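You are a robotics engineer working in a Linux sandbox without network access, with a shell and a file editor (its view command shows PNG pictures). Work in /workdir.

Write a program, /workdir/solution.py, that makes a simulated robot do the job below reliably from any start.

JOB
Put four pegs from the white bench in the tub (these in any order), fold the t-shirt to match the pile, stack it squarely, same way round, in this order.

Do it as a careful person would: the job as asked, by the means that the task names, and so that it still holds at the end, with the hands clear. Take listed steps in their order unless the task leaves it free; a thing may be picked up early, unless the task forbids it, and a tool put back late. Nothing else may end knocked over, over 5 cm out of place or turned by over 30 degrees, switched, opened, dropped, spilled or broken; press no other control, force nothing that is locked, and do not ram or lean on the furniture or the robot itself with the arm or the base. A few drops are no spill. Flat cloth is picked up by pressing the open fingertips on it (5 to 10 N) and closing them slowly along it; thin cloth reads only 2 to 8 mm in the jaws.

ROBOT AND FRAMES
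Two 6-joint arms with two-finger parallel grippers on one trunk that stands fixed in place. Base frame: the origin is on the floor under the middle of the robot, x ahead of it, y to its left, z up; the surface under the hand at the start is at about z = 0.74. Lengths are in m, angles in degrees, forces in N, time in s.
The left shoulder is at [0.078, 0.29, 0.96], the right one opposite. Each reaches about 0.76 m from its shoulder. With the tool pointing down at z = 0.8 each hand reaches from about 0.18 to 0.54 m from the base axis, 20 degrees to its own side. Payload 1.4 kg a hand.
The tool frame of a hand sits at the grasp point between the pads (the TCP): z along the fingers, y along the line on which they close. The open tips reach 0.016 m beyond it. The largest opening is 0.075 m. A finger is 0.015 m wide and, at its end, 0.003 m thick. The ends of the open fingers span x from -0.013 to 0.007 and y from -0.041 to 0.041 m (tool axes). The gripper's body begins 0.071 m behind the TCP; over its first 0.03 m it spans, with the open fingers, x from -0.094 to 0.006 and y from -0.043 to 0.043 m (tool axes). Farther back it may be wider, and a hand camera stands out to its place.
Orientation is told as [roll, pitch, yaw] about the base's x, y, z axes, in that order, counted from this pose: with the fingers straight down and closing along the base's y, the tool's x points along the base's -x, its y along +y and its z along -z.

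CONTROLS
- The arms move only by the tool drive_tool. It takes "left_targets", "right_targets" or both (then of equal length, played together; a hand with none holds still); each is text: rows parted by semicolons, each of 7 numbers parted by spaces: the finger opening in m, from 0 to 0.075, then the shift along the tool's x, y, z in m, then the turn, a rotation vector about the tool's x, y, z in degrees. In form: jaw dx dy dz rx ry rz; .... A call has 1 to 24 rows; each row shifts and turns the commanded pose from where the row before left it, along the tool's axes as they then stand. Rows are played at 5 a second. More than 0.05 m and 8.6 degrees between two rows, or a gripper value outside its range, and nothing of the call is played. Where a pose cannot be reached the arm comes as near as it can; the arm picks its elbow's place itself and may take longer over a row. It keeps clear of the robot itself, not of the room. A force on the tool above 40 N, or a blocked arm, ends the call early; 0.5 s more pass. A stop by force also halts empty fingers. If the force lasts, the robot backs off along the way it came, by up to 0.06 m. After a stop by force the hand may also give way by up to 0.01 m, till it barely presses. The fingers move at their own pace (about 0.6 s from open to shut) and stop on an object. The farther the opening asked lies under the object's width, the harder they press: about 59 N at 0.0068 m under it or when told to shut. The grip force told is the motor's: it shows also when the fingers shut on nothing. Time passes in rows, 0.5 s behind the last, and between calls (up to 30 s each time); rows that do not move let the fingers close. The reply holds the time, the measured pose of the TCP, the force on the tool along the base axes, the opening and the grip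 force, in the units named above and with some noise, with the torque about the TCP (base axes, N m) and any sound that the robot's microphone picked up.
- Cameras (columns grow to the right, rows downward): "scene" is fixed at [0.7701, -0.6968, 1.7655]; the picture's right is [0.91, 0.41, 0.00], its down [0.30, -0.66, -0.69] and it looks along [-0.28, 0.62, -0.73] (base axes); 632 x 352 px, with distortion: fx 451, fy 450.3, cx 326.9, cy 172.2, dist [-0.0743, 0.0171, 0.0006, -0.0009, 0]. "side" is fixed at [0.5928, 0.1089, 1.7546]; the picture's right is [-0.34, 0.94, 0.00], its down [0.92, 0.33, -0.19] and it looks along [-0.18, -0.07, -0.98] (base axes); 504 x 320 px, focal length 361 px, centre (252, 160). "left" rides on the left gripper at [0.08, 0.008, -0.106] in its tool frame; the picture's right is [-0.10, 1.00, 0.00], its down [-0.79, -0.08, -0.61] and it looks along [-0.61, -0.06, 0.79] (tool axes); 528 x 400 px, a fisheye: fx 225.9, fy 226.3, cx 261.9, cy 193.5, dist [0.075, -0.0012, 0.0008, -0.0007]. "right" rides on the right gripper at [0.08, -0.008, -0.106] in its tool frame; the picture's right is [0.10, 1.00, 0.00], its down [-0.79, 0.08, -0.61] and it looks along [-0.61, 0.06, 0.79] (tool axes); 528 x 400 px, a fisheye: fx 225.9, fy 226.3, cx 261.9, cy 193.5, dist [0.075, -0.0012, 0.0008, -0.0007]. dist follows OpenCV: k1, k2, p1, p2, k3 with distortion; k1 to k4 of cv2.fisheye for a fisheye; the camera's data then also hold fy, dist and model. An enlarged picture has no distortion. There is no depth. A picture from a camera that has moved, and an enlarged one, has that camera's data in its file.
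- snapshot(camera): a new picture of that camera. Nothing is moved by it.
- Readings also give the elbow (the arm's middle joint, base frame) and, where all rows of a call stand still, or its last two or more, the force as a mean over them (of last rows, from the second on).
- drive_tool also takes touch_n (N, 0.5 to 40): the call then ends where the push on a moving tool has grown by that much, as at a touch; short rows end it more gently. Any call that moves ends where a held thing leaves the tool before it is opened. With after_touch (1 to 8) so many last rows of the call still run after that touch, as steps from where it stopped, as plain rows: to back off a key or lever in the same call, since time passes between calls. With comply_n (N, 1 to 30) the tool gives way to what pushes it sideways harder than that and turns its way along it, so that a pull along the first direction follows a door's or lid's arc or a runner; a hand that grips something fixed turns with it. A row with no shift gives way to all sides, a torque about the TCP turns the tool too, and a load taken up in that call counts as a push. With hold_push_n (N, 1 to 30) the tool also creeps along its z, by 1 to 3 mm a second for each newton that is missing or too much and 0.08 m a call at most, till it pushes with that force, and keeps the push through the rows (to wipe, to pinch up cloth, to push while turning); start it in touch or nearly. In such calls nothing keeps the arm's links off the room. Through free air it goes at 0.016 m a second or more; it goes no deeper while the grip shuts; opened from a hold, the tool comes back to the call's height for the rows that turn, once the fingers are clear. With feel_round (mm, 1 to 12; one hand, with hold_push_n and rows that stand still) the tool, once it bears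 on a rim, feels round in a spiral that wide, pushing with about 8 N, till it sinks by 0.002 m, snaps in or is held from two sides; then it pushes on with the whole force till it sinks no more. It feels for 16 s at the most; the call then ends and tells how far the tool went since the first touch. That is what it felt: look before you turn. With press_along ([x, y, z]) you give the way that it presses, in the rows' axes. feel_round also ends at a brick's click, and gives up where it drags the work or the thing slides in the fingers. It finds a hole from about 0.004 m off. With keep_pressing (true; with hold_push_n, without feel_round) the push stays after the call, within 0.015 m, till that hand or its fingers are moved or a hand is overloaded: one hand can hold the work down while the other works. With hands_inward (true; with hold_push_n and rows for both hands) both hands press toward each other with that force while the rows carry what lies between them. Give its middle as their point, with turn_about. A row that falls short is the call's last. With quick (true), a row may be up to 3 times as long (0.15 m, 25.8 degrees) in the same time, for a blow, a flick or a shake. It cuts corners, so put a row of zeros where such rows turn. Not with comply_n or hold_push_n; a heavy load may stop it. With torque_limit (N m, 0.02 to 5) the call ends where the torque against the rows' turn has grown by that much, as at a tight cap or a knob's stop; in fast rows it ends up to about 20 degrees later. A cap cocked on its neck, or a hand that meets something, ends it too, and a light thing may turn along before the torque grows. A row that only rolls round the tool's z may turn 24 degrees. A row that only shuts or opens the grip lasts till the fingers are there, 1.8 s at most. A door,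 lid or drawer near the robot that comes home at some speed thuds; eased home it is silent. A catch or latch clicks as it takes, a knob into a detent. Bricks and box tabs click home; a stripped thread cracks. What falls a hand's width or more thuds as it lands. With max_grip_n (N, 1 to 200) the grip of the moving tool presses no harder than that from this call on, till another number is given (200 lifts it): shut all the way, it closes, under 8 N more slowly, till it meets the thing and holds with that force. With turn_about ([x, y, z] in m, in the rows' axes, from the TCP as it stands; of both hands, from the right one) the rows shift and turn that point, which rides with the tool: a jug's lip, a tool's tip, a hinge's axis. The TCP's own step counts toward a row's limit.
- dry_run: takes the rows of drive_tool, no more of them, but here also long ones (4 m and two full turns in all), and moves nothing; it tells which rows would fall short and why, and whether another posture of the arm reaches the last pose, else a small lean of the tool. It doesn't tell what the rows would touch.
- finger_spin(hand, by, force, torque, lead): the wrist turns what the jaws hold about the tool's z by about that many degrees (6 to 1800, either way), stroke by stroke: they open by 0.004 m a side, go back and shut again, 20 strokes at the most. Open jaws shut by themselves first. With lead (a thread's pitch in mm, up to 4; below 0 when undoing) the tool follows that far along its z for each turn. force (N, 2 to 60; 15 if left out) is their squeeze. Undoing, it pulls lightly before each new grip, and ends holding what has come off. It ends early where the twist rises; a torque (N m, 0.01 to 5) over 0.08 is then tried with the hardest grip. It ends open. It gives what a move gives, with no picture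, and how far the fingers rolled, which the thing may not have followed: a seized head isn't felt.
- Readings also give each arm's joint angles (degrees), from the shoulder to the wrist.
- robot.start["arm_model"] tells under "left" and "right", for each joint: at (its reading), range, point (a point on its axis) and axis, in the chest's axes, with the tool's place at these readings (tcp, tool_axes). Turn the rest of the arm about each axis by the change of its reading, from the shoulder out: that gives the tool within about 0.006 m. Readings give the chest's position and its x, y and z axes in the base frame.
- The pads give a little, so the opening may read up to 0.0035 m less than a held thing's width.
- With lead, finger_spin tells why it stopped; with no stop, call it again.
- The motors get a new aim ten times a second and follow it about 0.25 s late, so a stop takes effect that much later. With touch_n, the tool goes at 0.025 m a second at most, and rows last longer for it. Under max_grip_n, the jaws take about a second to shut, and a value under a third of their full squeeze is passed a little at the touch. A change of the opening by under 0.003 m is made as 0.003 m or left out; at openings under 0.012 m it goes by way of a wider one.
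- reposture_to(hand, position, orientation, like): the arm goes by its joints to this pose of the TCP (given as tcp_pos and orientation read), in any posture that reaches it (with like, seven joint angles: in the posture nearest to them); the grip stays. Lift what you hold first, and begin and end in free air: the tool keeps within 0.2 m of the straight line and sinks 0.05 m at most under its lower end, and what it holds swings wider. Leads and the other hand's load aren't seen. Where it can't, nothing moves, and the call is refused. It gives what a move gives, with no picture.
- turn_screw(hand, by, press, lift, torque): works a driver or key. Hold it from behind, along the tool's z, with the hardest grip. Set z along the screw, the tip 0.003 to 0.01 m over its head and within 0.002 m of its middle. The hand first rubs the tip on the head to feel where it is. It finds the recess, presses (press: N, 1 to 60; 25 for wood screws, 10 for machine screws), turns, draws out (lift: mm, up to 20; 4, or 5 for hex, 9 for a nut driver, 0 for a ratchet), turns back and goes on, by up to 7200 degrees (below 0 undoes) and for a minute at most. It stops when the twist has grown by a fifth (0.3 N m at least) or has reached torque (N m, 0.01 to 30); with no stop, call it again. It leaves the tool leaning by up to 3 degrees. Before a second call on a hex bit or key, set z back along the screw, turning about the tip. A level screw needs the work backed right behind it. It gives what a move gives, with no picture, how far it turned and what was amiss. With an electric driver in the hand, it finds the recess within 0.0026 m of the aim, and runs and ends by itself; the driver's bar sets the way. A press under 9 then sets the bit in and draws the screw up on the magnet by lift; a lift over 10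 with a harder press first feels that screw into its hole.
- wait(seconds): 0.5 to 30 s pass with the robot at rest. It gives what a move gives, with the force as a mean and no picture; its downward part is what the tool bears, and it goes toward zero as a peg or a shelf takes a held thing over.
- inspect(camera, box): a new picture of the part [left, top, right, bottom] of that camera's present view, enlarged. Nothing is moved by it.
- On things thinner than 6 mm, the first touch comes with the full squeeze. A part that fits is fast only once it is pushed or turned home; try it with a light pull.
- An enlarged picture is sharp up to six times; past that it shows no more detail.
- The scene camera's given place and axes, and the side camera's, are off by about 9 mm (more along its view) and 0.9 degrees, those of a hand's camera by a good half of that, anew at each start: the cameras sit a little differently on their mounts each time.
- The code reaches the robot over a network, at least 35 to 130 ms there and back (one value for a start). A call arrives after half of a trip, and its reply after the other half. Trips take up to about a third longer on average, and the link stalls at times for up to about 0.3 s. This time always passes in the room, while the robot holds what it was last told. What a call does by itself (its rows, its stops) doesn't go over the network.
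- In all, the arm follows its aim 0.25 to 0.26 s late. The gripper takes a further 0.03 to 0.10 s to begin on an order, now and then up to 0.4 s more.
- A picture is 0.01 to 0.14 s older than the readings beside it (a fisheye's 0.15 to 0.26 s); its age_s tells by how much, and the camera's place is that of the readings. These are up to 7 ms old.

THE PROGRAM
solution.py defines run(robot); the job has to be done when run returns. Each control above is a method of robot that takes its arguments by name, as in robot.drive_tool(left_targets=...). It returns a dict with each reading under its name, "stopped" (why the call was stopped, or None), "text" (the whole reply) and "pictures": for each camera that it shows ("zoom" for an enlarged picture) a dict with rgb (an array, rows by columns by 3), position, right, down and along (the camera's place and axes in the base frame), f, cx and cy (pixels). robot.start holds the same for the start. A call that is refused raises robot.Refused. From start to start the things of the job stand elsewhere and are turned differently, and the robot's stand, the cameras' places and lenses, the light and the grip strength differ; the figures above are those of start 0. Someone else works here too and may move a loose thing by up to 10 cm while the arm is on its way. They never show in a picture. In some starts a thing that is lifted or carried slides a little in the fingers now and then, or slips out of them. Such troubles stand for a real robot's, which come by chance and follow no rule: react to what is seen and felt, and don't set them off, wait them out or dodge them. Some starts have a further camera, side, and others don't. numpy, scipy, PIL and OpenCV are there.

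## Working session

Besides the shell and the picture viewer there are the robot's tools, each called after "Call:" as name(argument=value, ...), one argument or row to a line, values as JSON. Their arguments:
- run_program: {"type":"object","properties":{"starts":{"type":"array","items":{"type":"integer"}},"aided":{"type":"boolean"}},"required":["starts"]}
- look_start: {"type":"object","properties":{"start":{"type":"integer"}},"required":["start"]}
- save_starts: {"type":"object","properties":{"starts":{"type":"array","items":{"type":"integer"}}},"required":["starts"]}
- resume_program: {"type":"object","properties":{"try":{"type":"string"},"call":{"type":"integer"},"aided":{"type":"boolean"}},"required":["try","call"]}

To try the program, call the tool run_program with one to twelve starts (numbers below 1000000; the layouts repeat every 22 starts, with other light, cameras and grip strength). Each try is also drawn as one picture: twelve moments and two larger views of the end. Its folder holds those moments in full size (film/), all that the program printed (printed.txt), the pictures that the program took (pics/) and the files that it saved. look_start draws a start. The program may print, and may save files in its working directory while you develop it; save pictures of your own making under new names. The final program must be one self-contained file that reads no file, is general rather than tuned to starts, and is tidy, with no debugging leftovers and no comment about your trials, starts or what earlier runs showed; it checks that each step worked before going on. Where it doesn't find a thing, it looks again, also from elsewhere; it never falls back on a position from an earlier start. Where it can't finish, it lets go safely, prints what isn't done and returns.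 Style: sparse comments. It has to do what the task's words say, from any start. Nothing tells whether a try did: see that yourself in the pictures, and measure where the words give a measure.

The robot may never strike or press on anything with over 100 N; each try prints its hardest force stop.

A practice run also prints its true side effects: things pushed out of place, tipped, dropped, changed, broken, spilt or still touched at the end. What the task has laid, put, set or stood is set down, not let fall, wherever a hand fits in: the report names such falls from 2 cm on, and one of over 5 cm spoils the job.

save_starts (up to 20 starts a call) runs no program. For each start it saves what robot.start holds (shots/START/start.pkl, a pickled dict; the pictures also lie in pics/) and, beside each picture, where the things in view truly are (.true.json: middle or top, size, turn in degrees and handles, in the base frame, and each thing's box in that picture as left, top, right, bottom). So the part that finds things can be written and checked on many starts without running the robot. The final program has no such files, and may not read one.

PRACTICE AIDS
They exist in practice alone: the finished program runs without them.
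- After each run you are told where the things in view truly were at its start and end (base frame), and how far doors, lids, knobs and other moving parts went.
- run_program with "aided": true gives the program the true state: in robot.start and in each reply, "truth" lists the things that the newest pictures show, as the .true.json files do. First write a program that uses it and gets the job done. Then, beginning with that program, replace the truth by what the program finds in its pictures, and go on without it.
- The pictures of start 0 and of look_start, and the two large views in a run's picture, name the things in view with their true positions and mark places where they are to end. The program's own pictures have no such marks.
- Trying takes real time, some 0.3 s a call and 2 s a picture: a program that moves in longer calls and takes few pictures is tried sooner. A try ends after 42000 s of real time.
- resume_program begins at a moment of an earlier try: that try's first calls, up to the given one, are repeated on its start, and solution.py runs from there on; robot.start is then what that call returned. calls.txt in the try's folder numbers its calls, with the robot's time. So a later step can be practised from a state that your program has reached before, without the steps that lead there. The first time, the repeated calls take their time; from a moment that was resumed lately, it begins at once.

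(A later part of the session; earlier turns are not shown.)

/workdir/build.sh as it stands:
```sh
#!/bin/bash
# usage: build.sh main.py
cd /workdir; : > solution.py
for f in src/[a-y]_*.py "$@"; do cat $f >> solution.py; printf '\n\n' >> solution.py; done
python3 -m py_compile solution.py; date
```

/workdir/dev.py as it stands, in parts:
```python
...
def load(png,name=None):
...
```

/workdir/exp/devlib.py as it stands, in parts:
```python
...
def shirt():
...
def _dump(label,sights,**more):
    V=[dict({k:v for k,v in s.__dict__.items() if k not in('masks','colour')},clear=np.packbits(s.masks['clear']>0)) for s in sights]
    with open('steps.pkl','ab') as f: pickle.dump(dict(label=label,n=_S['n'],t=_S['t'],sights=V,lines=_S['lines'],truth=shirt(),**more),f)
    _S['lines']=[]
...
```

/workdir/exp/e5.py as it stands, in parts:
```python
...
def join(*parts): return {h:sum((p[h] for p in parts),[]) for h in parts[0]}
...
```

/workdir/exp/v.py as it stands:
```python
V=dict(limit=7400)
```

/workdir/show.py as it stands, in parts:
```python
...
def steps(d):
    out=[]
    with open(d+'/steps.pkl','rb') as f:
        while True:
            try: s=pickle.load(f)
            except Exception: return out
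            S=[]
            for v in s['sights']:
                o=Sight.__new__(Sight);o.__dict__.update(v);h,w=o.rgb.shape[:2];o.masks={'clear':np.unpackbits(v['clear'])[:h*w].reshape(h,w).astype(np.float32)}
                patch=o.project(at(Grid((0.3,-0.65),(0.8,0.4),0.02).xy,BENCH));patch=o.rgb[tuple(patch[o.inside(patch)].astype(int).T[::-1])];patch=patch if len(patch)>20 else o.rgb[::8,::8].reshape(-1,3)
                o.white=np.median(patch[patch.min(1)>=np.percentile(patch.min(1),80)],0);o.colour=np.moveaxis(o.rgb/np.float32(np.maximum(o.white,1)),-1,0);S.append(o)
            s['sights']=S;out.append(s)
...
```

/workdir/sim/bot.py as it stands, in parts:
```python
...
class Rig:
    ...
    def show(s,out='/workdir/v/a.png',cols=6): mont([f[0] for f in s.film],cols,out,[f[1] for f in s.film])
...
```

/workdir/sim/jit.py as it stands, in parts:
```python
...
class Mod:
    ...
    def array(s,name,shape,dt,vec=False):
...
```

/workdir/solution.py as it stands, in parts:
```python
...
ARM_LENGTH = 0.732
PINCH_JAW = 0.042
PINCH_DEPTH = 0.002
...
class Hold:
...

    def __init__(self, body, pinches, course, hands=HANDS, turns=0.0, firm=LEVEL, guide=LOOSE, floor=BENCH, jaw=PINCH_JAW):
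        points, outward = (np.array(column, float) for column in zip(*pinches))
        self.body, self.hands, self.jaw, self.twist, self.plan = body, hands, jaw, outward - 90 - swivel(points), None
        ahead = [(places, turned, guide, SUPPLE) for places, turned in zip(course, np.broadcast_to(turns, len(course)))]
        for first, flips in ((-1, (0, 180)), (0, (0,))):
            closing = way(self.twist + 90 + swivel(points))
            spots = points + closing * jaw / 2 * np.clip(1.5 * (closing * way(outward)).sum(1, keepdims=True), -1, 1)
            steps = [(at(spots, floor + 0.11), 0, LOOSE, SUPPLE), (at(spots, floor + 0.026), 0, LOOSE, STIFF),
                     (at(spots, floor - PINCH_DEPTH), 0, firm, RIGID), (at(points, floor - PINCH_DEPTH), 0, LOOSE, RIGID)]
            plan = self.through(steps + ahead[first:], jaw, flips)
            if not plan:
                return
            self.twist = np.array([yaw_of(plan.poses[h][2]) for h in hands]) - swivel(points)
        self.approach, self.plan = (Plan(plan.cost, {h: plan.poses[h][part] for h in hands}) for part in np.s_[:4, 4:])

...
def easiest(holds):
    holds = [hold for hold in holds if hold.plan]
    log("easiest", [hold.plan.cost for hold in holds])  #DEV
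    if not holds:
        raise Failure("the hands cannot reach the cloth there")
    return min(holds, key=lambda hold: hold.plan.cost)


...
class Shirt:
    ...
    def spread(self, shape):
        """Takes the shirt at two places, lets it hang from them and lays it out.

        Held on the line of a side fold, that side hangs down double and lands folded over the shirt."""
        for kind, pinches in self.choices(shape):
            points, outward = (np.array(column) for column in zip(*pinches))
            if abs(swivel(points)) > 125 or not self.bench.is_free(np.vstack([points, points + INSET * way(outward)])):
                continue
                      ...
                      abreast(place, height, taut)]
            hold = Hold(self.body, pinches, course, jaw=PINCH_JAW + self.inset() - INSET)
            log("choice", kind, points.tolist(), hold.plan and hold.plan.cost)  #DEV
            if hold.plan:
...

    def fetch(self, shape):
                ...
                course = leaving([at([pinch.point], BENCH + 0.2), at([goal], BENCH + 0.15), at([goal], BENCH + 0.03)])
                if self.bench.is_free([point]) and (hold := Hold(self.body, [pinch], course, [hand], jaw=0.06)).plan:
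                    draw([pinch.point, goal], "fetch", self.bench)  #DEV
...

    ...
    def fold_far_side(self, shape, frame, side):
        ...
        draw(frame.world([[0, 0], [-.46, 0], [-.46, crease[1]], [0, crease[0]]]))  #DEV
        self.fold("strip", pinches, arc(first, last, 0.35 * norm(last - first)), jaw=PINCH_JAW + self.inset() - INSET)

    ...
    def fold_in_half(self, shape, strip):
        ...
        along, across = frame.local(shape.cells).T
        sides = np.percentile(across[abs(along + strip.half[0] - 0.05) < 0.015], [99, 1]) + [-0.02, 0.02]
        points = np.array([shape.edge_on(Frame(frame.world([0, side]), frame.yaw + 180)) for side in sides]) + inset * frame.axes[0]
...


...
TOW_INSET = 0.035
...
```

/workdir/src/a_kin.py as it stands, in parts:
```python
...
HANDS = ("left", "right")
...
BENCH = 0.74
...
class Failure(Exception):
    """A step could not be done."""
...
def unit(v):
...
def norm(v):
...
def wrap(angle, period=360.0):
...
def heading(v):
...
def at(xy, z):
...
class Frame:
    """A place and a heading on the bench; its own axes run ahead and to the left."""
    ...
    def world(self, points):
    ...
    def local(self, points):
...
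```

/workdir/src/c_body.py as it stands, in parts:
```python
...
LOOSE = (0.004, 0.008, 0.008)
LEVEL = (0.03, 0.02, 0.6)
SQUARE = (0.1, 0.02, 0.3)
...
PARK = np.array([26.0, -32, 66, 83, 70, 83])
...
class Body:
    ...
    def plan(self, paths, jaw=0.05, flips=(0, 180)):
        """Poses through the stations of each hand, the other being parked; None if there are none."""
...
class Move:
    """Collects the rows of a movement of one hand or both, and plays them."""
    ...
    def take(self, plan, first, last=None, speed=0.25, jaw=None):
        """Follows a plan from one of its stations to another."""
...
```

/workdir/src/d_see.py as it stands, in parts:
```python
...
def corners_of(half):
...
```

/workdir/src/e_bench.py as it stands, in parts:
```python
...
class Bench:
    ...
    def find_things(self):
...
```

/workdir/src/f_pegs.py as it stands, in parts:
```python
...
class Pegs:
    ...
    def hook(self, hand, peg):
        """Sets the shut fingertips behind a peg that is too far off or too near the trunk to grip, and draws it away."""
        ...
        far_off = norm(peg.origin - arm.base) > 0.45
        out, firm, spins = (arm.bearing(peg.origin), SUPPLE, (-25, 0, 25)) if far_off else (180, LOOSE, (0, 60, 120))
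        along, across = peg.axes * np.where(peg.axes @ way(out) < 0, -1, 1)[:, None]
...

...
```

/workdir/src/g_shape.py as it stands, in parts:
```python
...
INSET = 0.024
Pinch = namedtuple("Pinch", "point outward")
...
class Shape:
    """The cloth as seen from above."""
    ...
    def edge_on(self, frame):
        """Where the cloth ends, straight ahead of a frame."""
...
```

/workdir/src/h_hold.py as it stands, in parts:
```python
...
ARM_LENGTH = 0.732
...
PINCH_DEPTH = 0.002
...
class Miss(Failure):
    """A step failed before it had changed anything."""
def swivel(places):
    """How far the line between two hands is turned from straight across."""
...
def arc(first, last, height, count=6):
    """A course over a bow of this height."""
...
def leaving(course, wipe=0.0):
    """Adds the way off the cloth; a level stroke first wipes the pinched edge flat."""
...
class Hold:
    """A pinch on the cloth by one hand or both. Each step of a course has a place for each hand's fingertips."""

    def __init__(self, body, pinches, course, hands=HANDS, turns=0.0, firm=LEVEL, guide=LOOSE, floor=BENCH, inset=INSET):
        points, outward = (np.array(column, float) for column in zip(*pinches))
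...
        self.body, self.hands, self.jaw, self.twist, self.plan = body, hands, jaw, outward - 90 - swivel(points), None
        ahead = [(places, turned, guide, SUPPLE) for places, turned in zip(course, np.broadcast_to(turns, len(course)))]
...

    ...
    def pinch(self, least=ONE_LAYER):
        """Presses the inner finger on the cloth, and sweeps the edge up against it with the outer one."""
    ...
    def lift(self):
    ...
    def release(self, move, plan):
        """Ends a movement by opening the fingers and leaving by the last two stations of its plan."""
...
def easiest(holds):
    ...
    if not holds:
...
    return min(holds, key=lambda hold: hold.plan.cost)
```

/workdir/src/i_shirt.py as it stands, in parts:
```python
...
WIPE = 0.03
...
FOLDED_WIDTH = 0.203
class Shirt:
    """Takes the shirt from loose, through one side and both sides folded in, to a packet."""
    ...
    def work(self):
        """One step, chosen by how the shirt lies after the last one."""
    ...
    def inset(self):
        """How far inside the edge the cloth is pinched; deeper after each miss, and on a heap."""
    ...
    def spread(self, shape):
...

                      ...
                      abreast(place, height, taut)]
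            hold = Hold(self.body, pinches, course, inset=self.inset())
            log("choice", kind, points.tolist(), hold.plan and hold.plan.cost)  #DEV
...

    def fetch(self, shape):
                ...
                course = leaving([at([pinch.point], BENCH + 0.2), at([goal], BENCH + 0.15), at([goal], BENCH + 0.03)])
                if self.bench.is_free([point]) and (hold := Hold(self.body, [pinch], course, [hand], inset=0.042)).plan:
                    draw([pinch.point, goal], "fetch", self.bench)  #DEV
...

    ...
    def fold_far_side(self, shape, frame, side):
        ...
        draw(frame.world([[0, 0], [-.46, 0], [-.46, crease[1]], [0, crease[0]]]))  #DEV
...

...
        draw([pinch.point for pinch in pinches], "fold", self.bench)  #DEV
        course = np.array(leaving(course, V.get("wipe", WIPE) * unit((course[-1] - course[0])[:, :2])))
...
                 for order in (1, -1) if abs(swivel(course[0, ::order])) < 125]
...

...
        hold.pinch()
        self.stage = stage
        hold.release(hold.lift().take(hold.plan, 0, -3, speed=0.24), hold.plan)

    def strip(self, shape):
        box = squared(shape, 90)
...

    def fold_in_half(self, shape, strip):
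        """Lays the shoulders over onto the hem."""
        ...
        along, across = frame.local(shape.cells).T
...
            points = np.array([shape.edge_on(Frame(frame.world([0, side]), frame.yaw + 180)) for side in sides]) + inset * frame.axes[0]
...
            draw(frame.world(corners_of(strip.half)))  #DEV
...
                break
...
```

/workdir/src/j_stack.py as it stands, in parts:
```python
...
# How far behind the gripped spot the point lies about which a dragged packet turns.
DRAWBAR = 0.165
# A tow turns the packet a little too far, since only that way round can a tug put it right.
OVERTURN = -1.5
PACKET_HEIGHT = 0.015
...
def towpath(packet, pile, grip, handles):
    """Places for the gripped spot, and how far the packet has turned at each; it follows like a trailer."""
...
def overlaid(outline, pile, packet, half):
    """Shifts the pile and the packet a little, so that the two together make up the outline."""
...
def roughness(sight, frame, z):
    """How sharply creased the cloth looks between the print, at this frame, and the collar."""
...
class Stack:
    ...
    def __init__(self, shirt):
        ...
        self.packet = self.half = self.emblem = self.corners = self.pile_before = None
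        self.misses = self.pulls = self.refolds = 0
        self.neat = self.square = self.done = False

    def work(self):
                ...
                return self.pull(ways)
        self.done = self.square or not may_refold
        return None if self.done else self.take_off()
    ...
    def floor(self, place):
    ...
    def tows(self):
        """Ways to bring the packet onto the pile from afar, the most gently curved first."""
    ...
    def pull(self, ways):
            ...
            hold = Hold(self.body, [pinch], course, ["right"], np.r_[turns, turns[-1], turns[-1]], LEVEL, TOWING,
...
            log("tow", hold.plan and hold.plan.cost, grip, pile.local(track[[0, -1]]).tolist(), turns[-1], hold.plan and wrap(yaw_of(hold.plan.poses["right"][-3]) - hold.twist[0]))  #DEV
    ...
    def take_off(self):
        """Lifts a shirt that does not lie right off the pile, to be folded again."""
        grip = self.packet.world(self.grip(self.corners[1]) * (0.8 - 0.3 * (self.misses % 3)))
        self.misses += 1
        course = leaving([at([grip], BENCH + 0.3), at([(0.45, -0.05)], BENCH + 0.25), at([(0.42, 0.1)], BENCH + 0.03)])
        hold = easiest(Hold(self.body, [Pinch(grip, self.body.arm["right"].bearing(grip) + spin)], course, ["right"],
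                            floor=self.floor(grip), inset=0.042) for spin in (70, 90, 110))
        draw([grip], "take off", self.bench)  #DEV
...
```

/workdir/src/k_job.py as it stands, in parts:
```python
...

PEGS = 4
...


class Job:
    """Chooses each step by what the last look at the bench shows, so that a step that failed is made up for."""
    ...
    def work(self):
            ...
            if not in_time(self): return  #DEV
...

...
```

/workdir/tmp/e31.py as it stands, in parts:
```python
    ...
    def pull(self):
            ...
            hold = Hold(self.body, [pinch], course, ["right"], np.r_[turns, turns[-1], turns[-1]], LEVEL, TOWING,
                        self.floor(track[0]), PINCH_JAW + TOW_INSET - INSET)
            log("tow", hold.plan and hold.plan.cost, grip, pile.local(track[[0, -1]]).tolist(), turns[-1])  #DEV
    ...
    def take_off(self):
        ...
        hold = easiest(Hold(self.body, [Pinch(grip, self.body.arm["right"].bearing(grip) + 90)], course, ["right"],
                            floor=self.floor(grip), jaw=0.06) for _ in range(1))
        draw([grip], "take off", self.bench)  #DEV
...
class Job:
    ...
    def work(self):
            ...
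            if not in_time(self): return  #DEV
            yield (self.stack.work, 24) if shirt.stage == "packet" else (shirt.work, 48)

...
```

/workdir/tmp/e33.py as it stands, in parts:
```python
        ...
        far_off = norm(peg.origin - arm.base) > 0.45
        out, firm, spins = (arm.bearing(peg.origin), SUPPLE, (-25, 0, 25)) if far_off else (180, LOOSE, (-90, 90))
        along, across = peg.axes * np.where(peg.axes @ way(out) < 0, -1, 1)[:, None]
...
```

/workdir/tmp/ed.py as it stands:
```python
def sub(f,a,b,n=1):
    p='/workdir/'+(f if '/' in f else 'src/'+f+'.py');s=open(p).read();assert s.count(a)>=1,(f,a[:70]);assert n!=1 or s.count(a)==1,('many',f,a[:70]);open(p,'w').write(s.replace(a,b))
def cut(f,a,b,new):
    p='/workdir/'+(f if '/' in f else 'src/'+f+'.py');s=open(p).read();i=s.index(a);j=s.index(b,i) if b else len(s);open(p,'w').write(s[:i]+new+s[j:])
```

```bash
cd /workdir/tmp; export OPENBLAS_NUM_THREADS=1; python3 - <<'E'
from ed import *
sub('f_pegs','(180, LOOSE, (-90, 90))','(180, LOOSE, (0, 60, 120))')
cut('i_shirt','        self.fold("strip", pinches','    def strip(self','''        self.fold("strip", self.folds(pinches, arc(first, last, 0.35 * norm(last - first)), LEVEL, self.inset()))

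    def folds(self, pinches, course, firm, inset):
        """The holds by which the hands, one way round or the other, can follow the course of a fold."""
        draw([pinch.point for pinch in pinches], "fold", self.bench)  #DEV
        course = np.array(leaving(course, V.get("wipe", WIPE) * unit((course[-1] - course[0])[:, :2])))
        holds = [Hold(self.body, pinches[::order], course[:, ::order], firm=firm, inset=inset)
                 for order in (1, -1) if abs(swivel(course[0, ::order])) < 125]
        return [hold for hold in holds if hold.plan]

    def fold(self, stage, holds):
        hold = easiest(holds)
        hold.pinch()
        self.stage = stage
        hold.release(hold.lift().take(hold.plan, 0, -3, speed=0.24), hold.plan)

''')
cut('i_shirt','        sides = np.percentile(across',None,'''        edges = np.percentile(across[abs(along + strip.half[0] - 0.05) < 0.015], [99, 1])
        for margin, splay, firm in ((0.02, V.get("splay", 25), SQUARE), (0.035, 25, SQUARE), (0.02, 0, LEVEL), (0.035, 0, LEVEL)):
            sides = edges + [-margin, margin]
            points = np.array([shape.edge_on(Frame(frame.world([0, side]), frame.yaw + 180)) for side in sides]) + inset * frame.axes[0]
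            ends = np.c_[V.get("half", -0.033) - frame.local(points)[:, 0], 1.06 * sides - 0.06 * sides.mean()]
            pinches = [Pinch(point, frame.yaw + 180 + turned) for point, turned in zip(points, (-splay, splay))]
            draw(frame.world(corners_of(strip.half)))  #DEV
            if holds := self.folds(pinches, arc(at(points, BENCH + 0.005), at(frame.world(ends), BENCH + 0.032), [0.125] * 2), firm, inset):
                break
        self.fold("packet", holds)
''')
sub('i_shirt','course, jaw=PINCH_JAW + self.inset() - INSET)','course, inset=self.inset())')
sub('i_shirt','[hand], jaw=0.06)','[hand], inset=0.042)')
sub('j_stack','self.floor(track[0]), PINCH_JAW + TOW_INSET - INSET)','self.floor(track[0]), TOW_INSET)')
sub('j_stack','floor=self.floor(grip), jaw=0.06)','floor=self.floor(grip), inset=0.042)')
sub('h_hold','floor=BENCH, jaw=PINCH_JAW):','floor=BENCH, inset=INSET):')
sub('h_hold','''        self.body, self.hands, self.jaw,''','''        jaw = inset + PINCH_SWEEP
        self.body, self.hands, self.jaw,''')
sub('h_hold','PINCH_JAW = 0.042','PINCH_SWEEP = 0.018')
sub('h_hold','raise Failure("the hands cannot reach the cloth there")','raise Miss("the hands cannot reach the cloth there")')
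sub('k_job','''            yield (self.stack.work, 24) if shirt.stage == "packet" else (shirt.work, 48)''','''            if shirt.stage == "packet":
                yield self.stack.work, 24
            elif shirt.stage != "loose" or self.body.now["time_s"] < SPREAD_UNTIL:
                yield shirt.work, 48''')
sub('k_job','PEGS = 4\n','PEGS = 4\nSPREAD_UNTIL = 820\n')
E
cd ..; python3 - < tmp/hk.py | head -9; cat > tmp/hf2.py <<'E'
exec(open('/workdir/show.py').read().split("if __name__")[0])
np.set_printoptions(precision=3,suppress=True,linewidth=200)
_S={};V={};N=[0]
def draw(p,l=None,b=None): N[0]+=l=='fold'
Shirt.fold=lambda s,st,holds:print('  ',N[0],[round(h.plan.cost,1) for h in holds])
for d in sorted(glob.glob('runs/026_*')):
    class R: start=dict(pickle.load(open(d+'/rec.pkl','rb'))[0],pictures={})
    J=Job(R);B=J.bench
    for s in steps(d):
        if s['label']=='fold':
            B.sights=s['sights'];B.pile=Frame(*s['pile']);B.find_things();sh=Shape(B.grid,B.shirt);st=J.shirt.strip(sh)
            if st: N[0]=0;print(d,end='');J.shirt.fold_in_half(sh,st)
D=pickle.load(open('tmp/tows.pkl','rb'))
def sim(P,T,L):
    g=P.local(T[0]);a=heading(g);th=P.yaw+a
    for d in np.diff(T,axis=0): th=heading(d)+2*np.degrees(np.arctan(np.tan(np.radians(wrap(th-heading(d)))/2)*np.exp(-norm(d)/L)))
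    return th-a
for DRAWBAR,OVERTURN in((.165,-1.5),(.15,-3),(.14,-5),(.13,-6)):
    out=[]
    for k,e,po,py,T,qo,qy in sorted(D,key=lambda d:-d[-1]):
        P,Q=Frame(po,py),Frame(qo,qy);T2=towpath(P,Q,P.local(T[0]),(.25,.2))[0]
        out.append([e+wrap(sim(P,T2,L)-sim(P,T,L)) for L in(.15,.19)])
    print(DRAWBAR,OVERTURN,np.round(out,1).T)
E
python3 - < tmp/hf2.py; ./build.sh exp/devlib.py exp/main.py exp/v.py; cd sim; timeout 400 python3 go.py 0 5 8 11 pegs=False "V=[dict(steps=14,lax=2)]" 2>&1 | tail -12 | cut -c1-250
```

```text
left (0.176, 0.206) 77 None (np.float64(14.961134597250009), array([-0.419, -0.338, -0.842]))
hook [0.176 0.206] 0.004 0.12080888380120511 [-0.546 -0.042 -0.837]
   rows 35
   t 0.1
left (0.17, 0.1) 90 None None
hook [0.17 0.1 ] 0.004 0.12572051776025 [-0.763 -0.265 -0.59 ]
   rows 37
   t 0.1
left (0.17, 0.29) 100 None None
runs/026_start110   1 [np.float64(3.0)]
runs/026_start112   1 [np.float64(2.5), np.float64(15.3)]
runs/026_start116   1 [np.float64(2.7), np.float64(13.4)]
runs/026_start118   1 [np.float64(2.4)]
runs/026_start120   1 [np.float64(2.4)]
runs/026_start121   1 [np.float64(3.9)]
runs/026_start121   1 [np.float64(2.6)]
runs/026_start123   1 [np.float64(3.3)]
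runs/026_start126   1 [np.float64(2.3)]
runs/026_start128   1 [np.float64(2.5)]
runs/026_start129   1 [np.float64(2.6)]
runs/026_start130   1 [np.float64(4.1)]
0.165 -1.5 [[ 2.9 -1.8  5.8  4.5 -1.7 -4.  -4.2 -5.8]
 [ 3.6 -2.6  6.2  4.9 -1.2 -3.7 -4.  -5.7]]
0.15 -3 [[ 3.2 -1.1  7.5  6.2 -0.4 -1.6 -0.5 -1.8]
 [ 3.8 -2.1  7.6  6.3 -0.2 -1.7 -0.7 -2.1]]
0.14 -5 [[ 2.4 -1.6  7.8  6.4 -0.5 -0.9  1.1  0. ]
 [ 3.2 -2.5  7.8  6.5 -0.3 -1.1  0.7 -0.5]]
0.13 -6 [[ 2.7 -1.1  9.1  7.6  0.4  0.8  3.7  2.9]
 [ 3.3 -2.2  8.8  7.4  0.4  0.2  2.9  2. ]]
0 t=154/108 pegs 0 tub 0.000 0 pile 0.000 [] 0 []
5 t=236/70 pegs 0 tub 0.000 0 pile 0.000 [] 0 []
8 t=232/68 pegs 0 tub 0.000 0 pile 0.000 [] 0 []
11 t=446/67 pegs 0 tub 0.000 0 pile 0.113 [] 23 ['the fingers did not get hold of the clot']
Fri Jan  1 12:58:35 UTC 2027
```

```bash
cd /workdir; grep -l Traceback -r sim --include=log*.txt -s | xargs -r ls -la | tail -3; ls -t sim | head -4; f=$(ls -td sim/*/ | head -1); echo $f; for g in $(find sim -name 'log*.txt' -mmin -15); do echo $g; grep -E "Traceback|Error|flaws|lies|tugs|tow |END|start over" $g | head -9 | cut -c1-220; done; sed -i 's/^DRAWBAR = 0.165/DRAWBAR = 0.16/; s/^OVERTURN = -1.5/OVERTURN = -4.0/' src/j_stack.py; echo "V=dict(limit=7200,lax=1.5)" > exp/v.py; ./build.sh exp/devlib.py exp/main.py exp/v.py; python3 -m pyflakes solution.py 2>&1 | head; tail -3 solution.py
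```

```text
world.py
bot.py
tf.py
ts.py

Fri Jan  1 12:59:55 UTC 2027
python3.13: No module named pyflakes
V=dict(limit=7200,lax=1.5)

ls: cannot access 'sim/*/': No such file or directory
```

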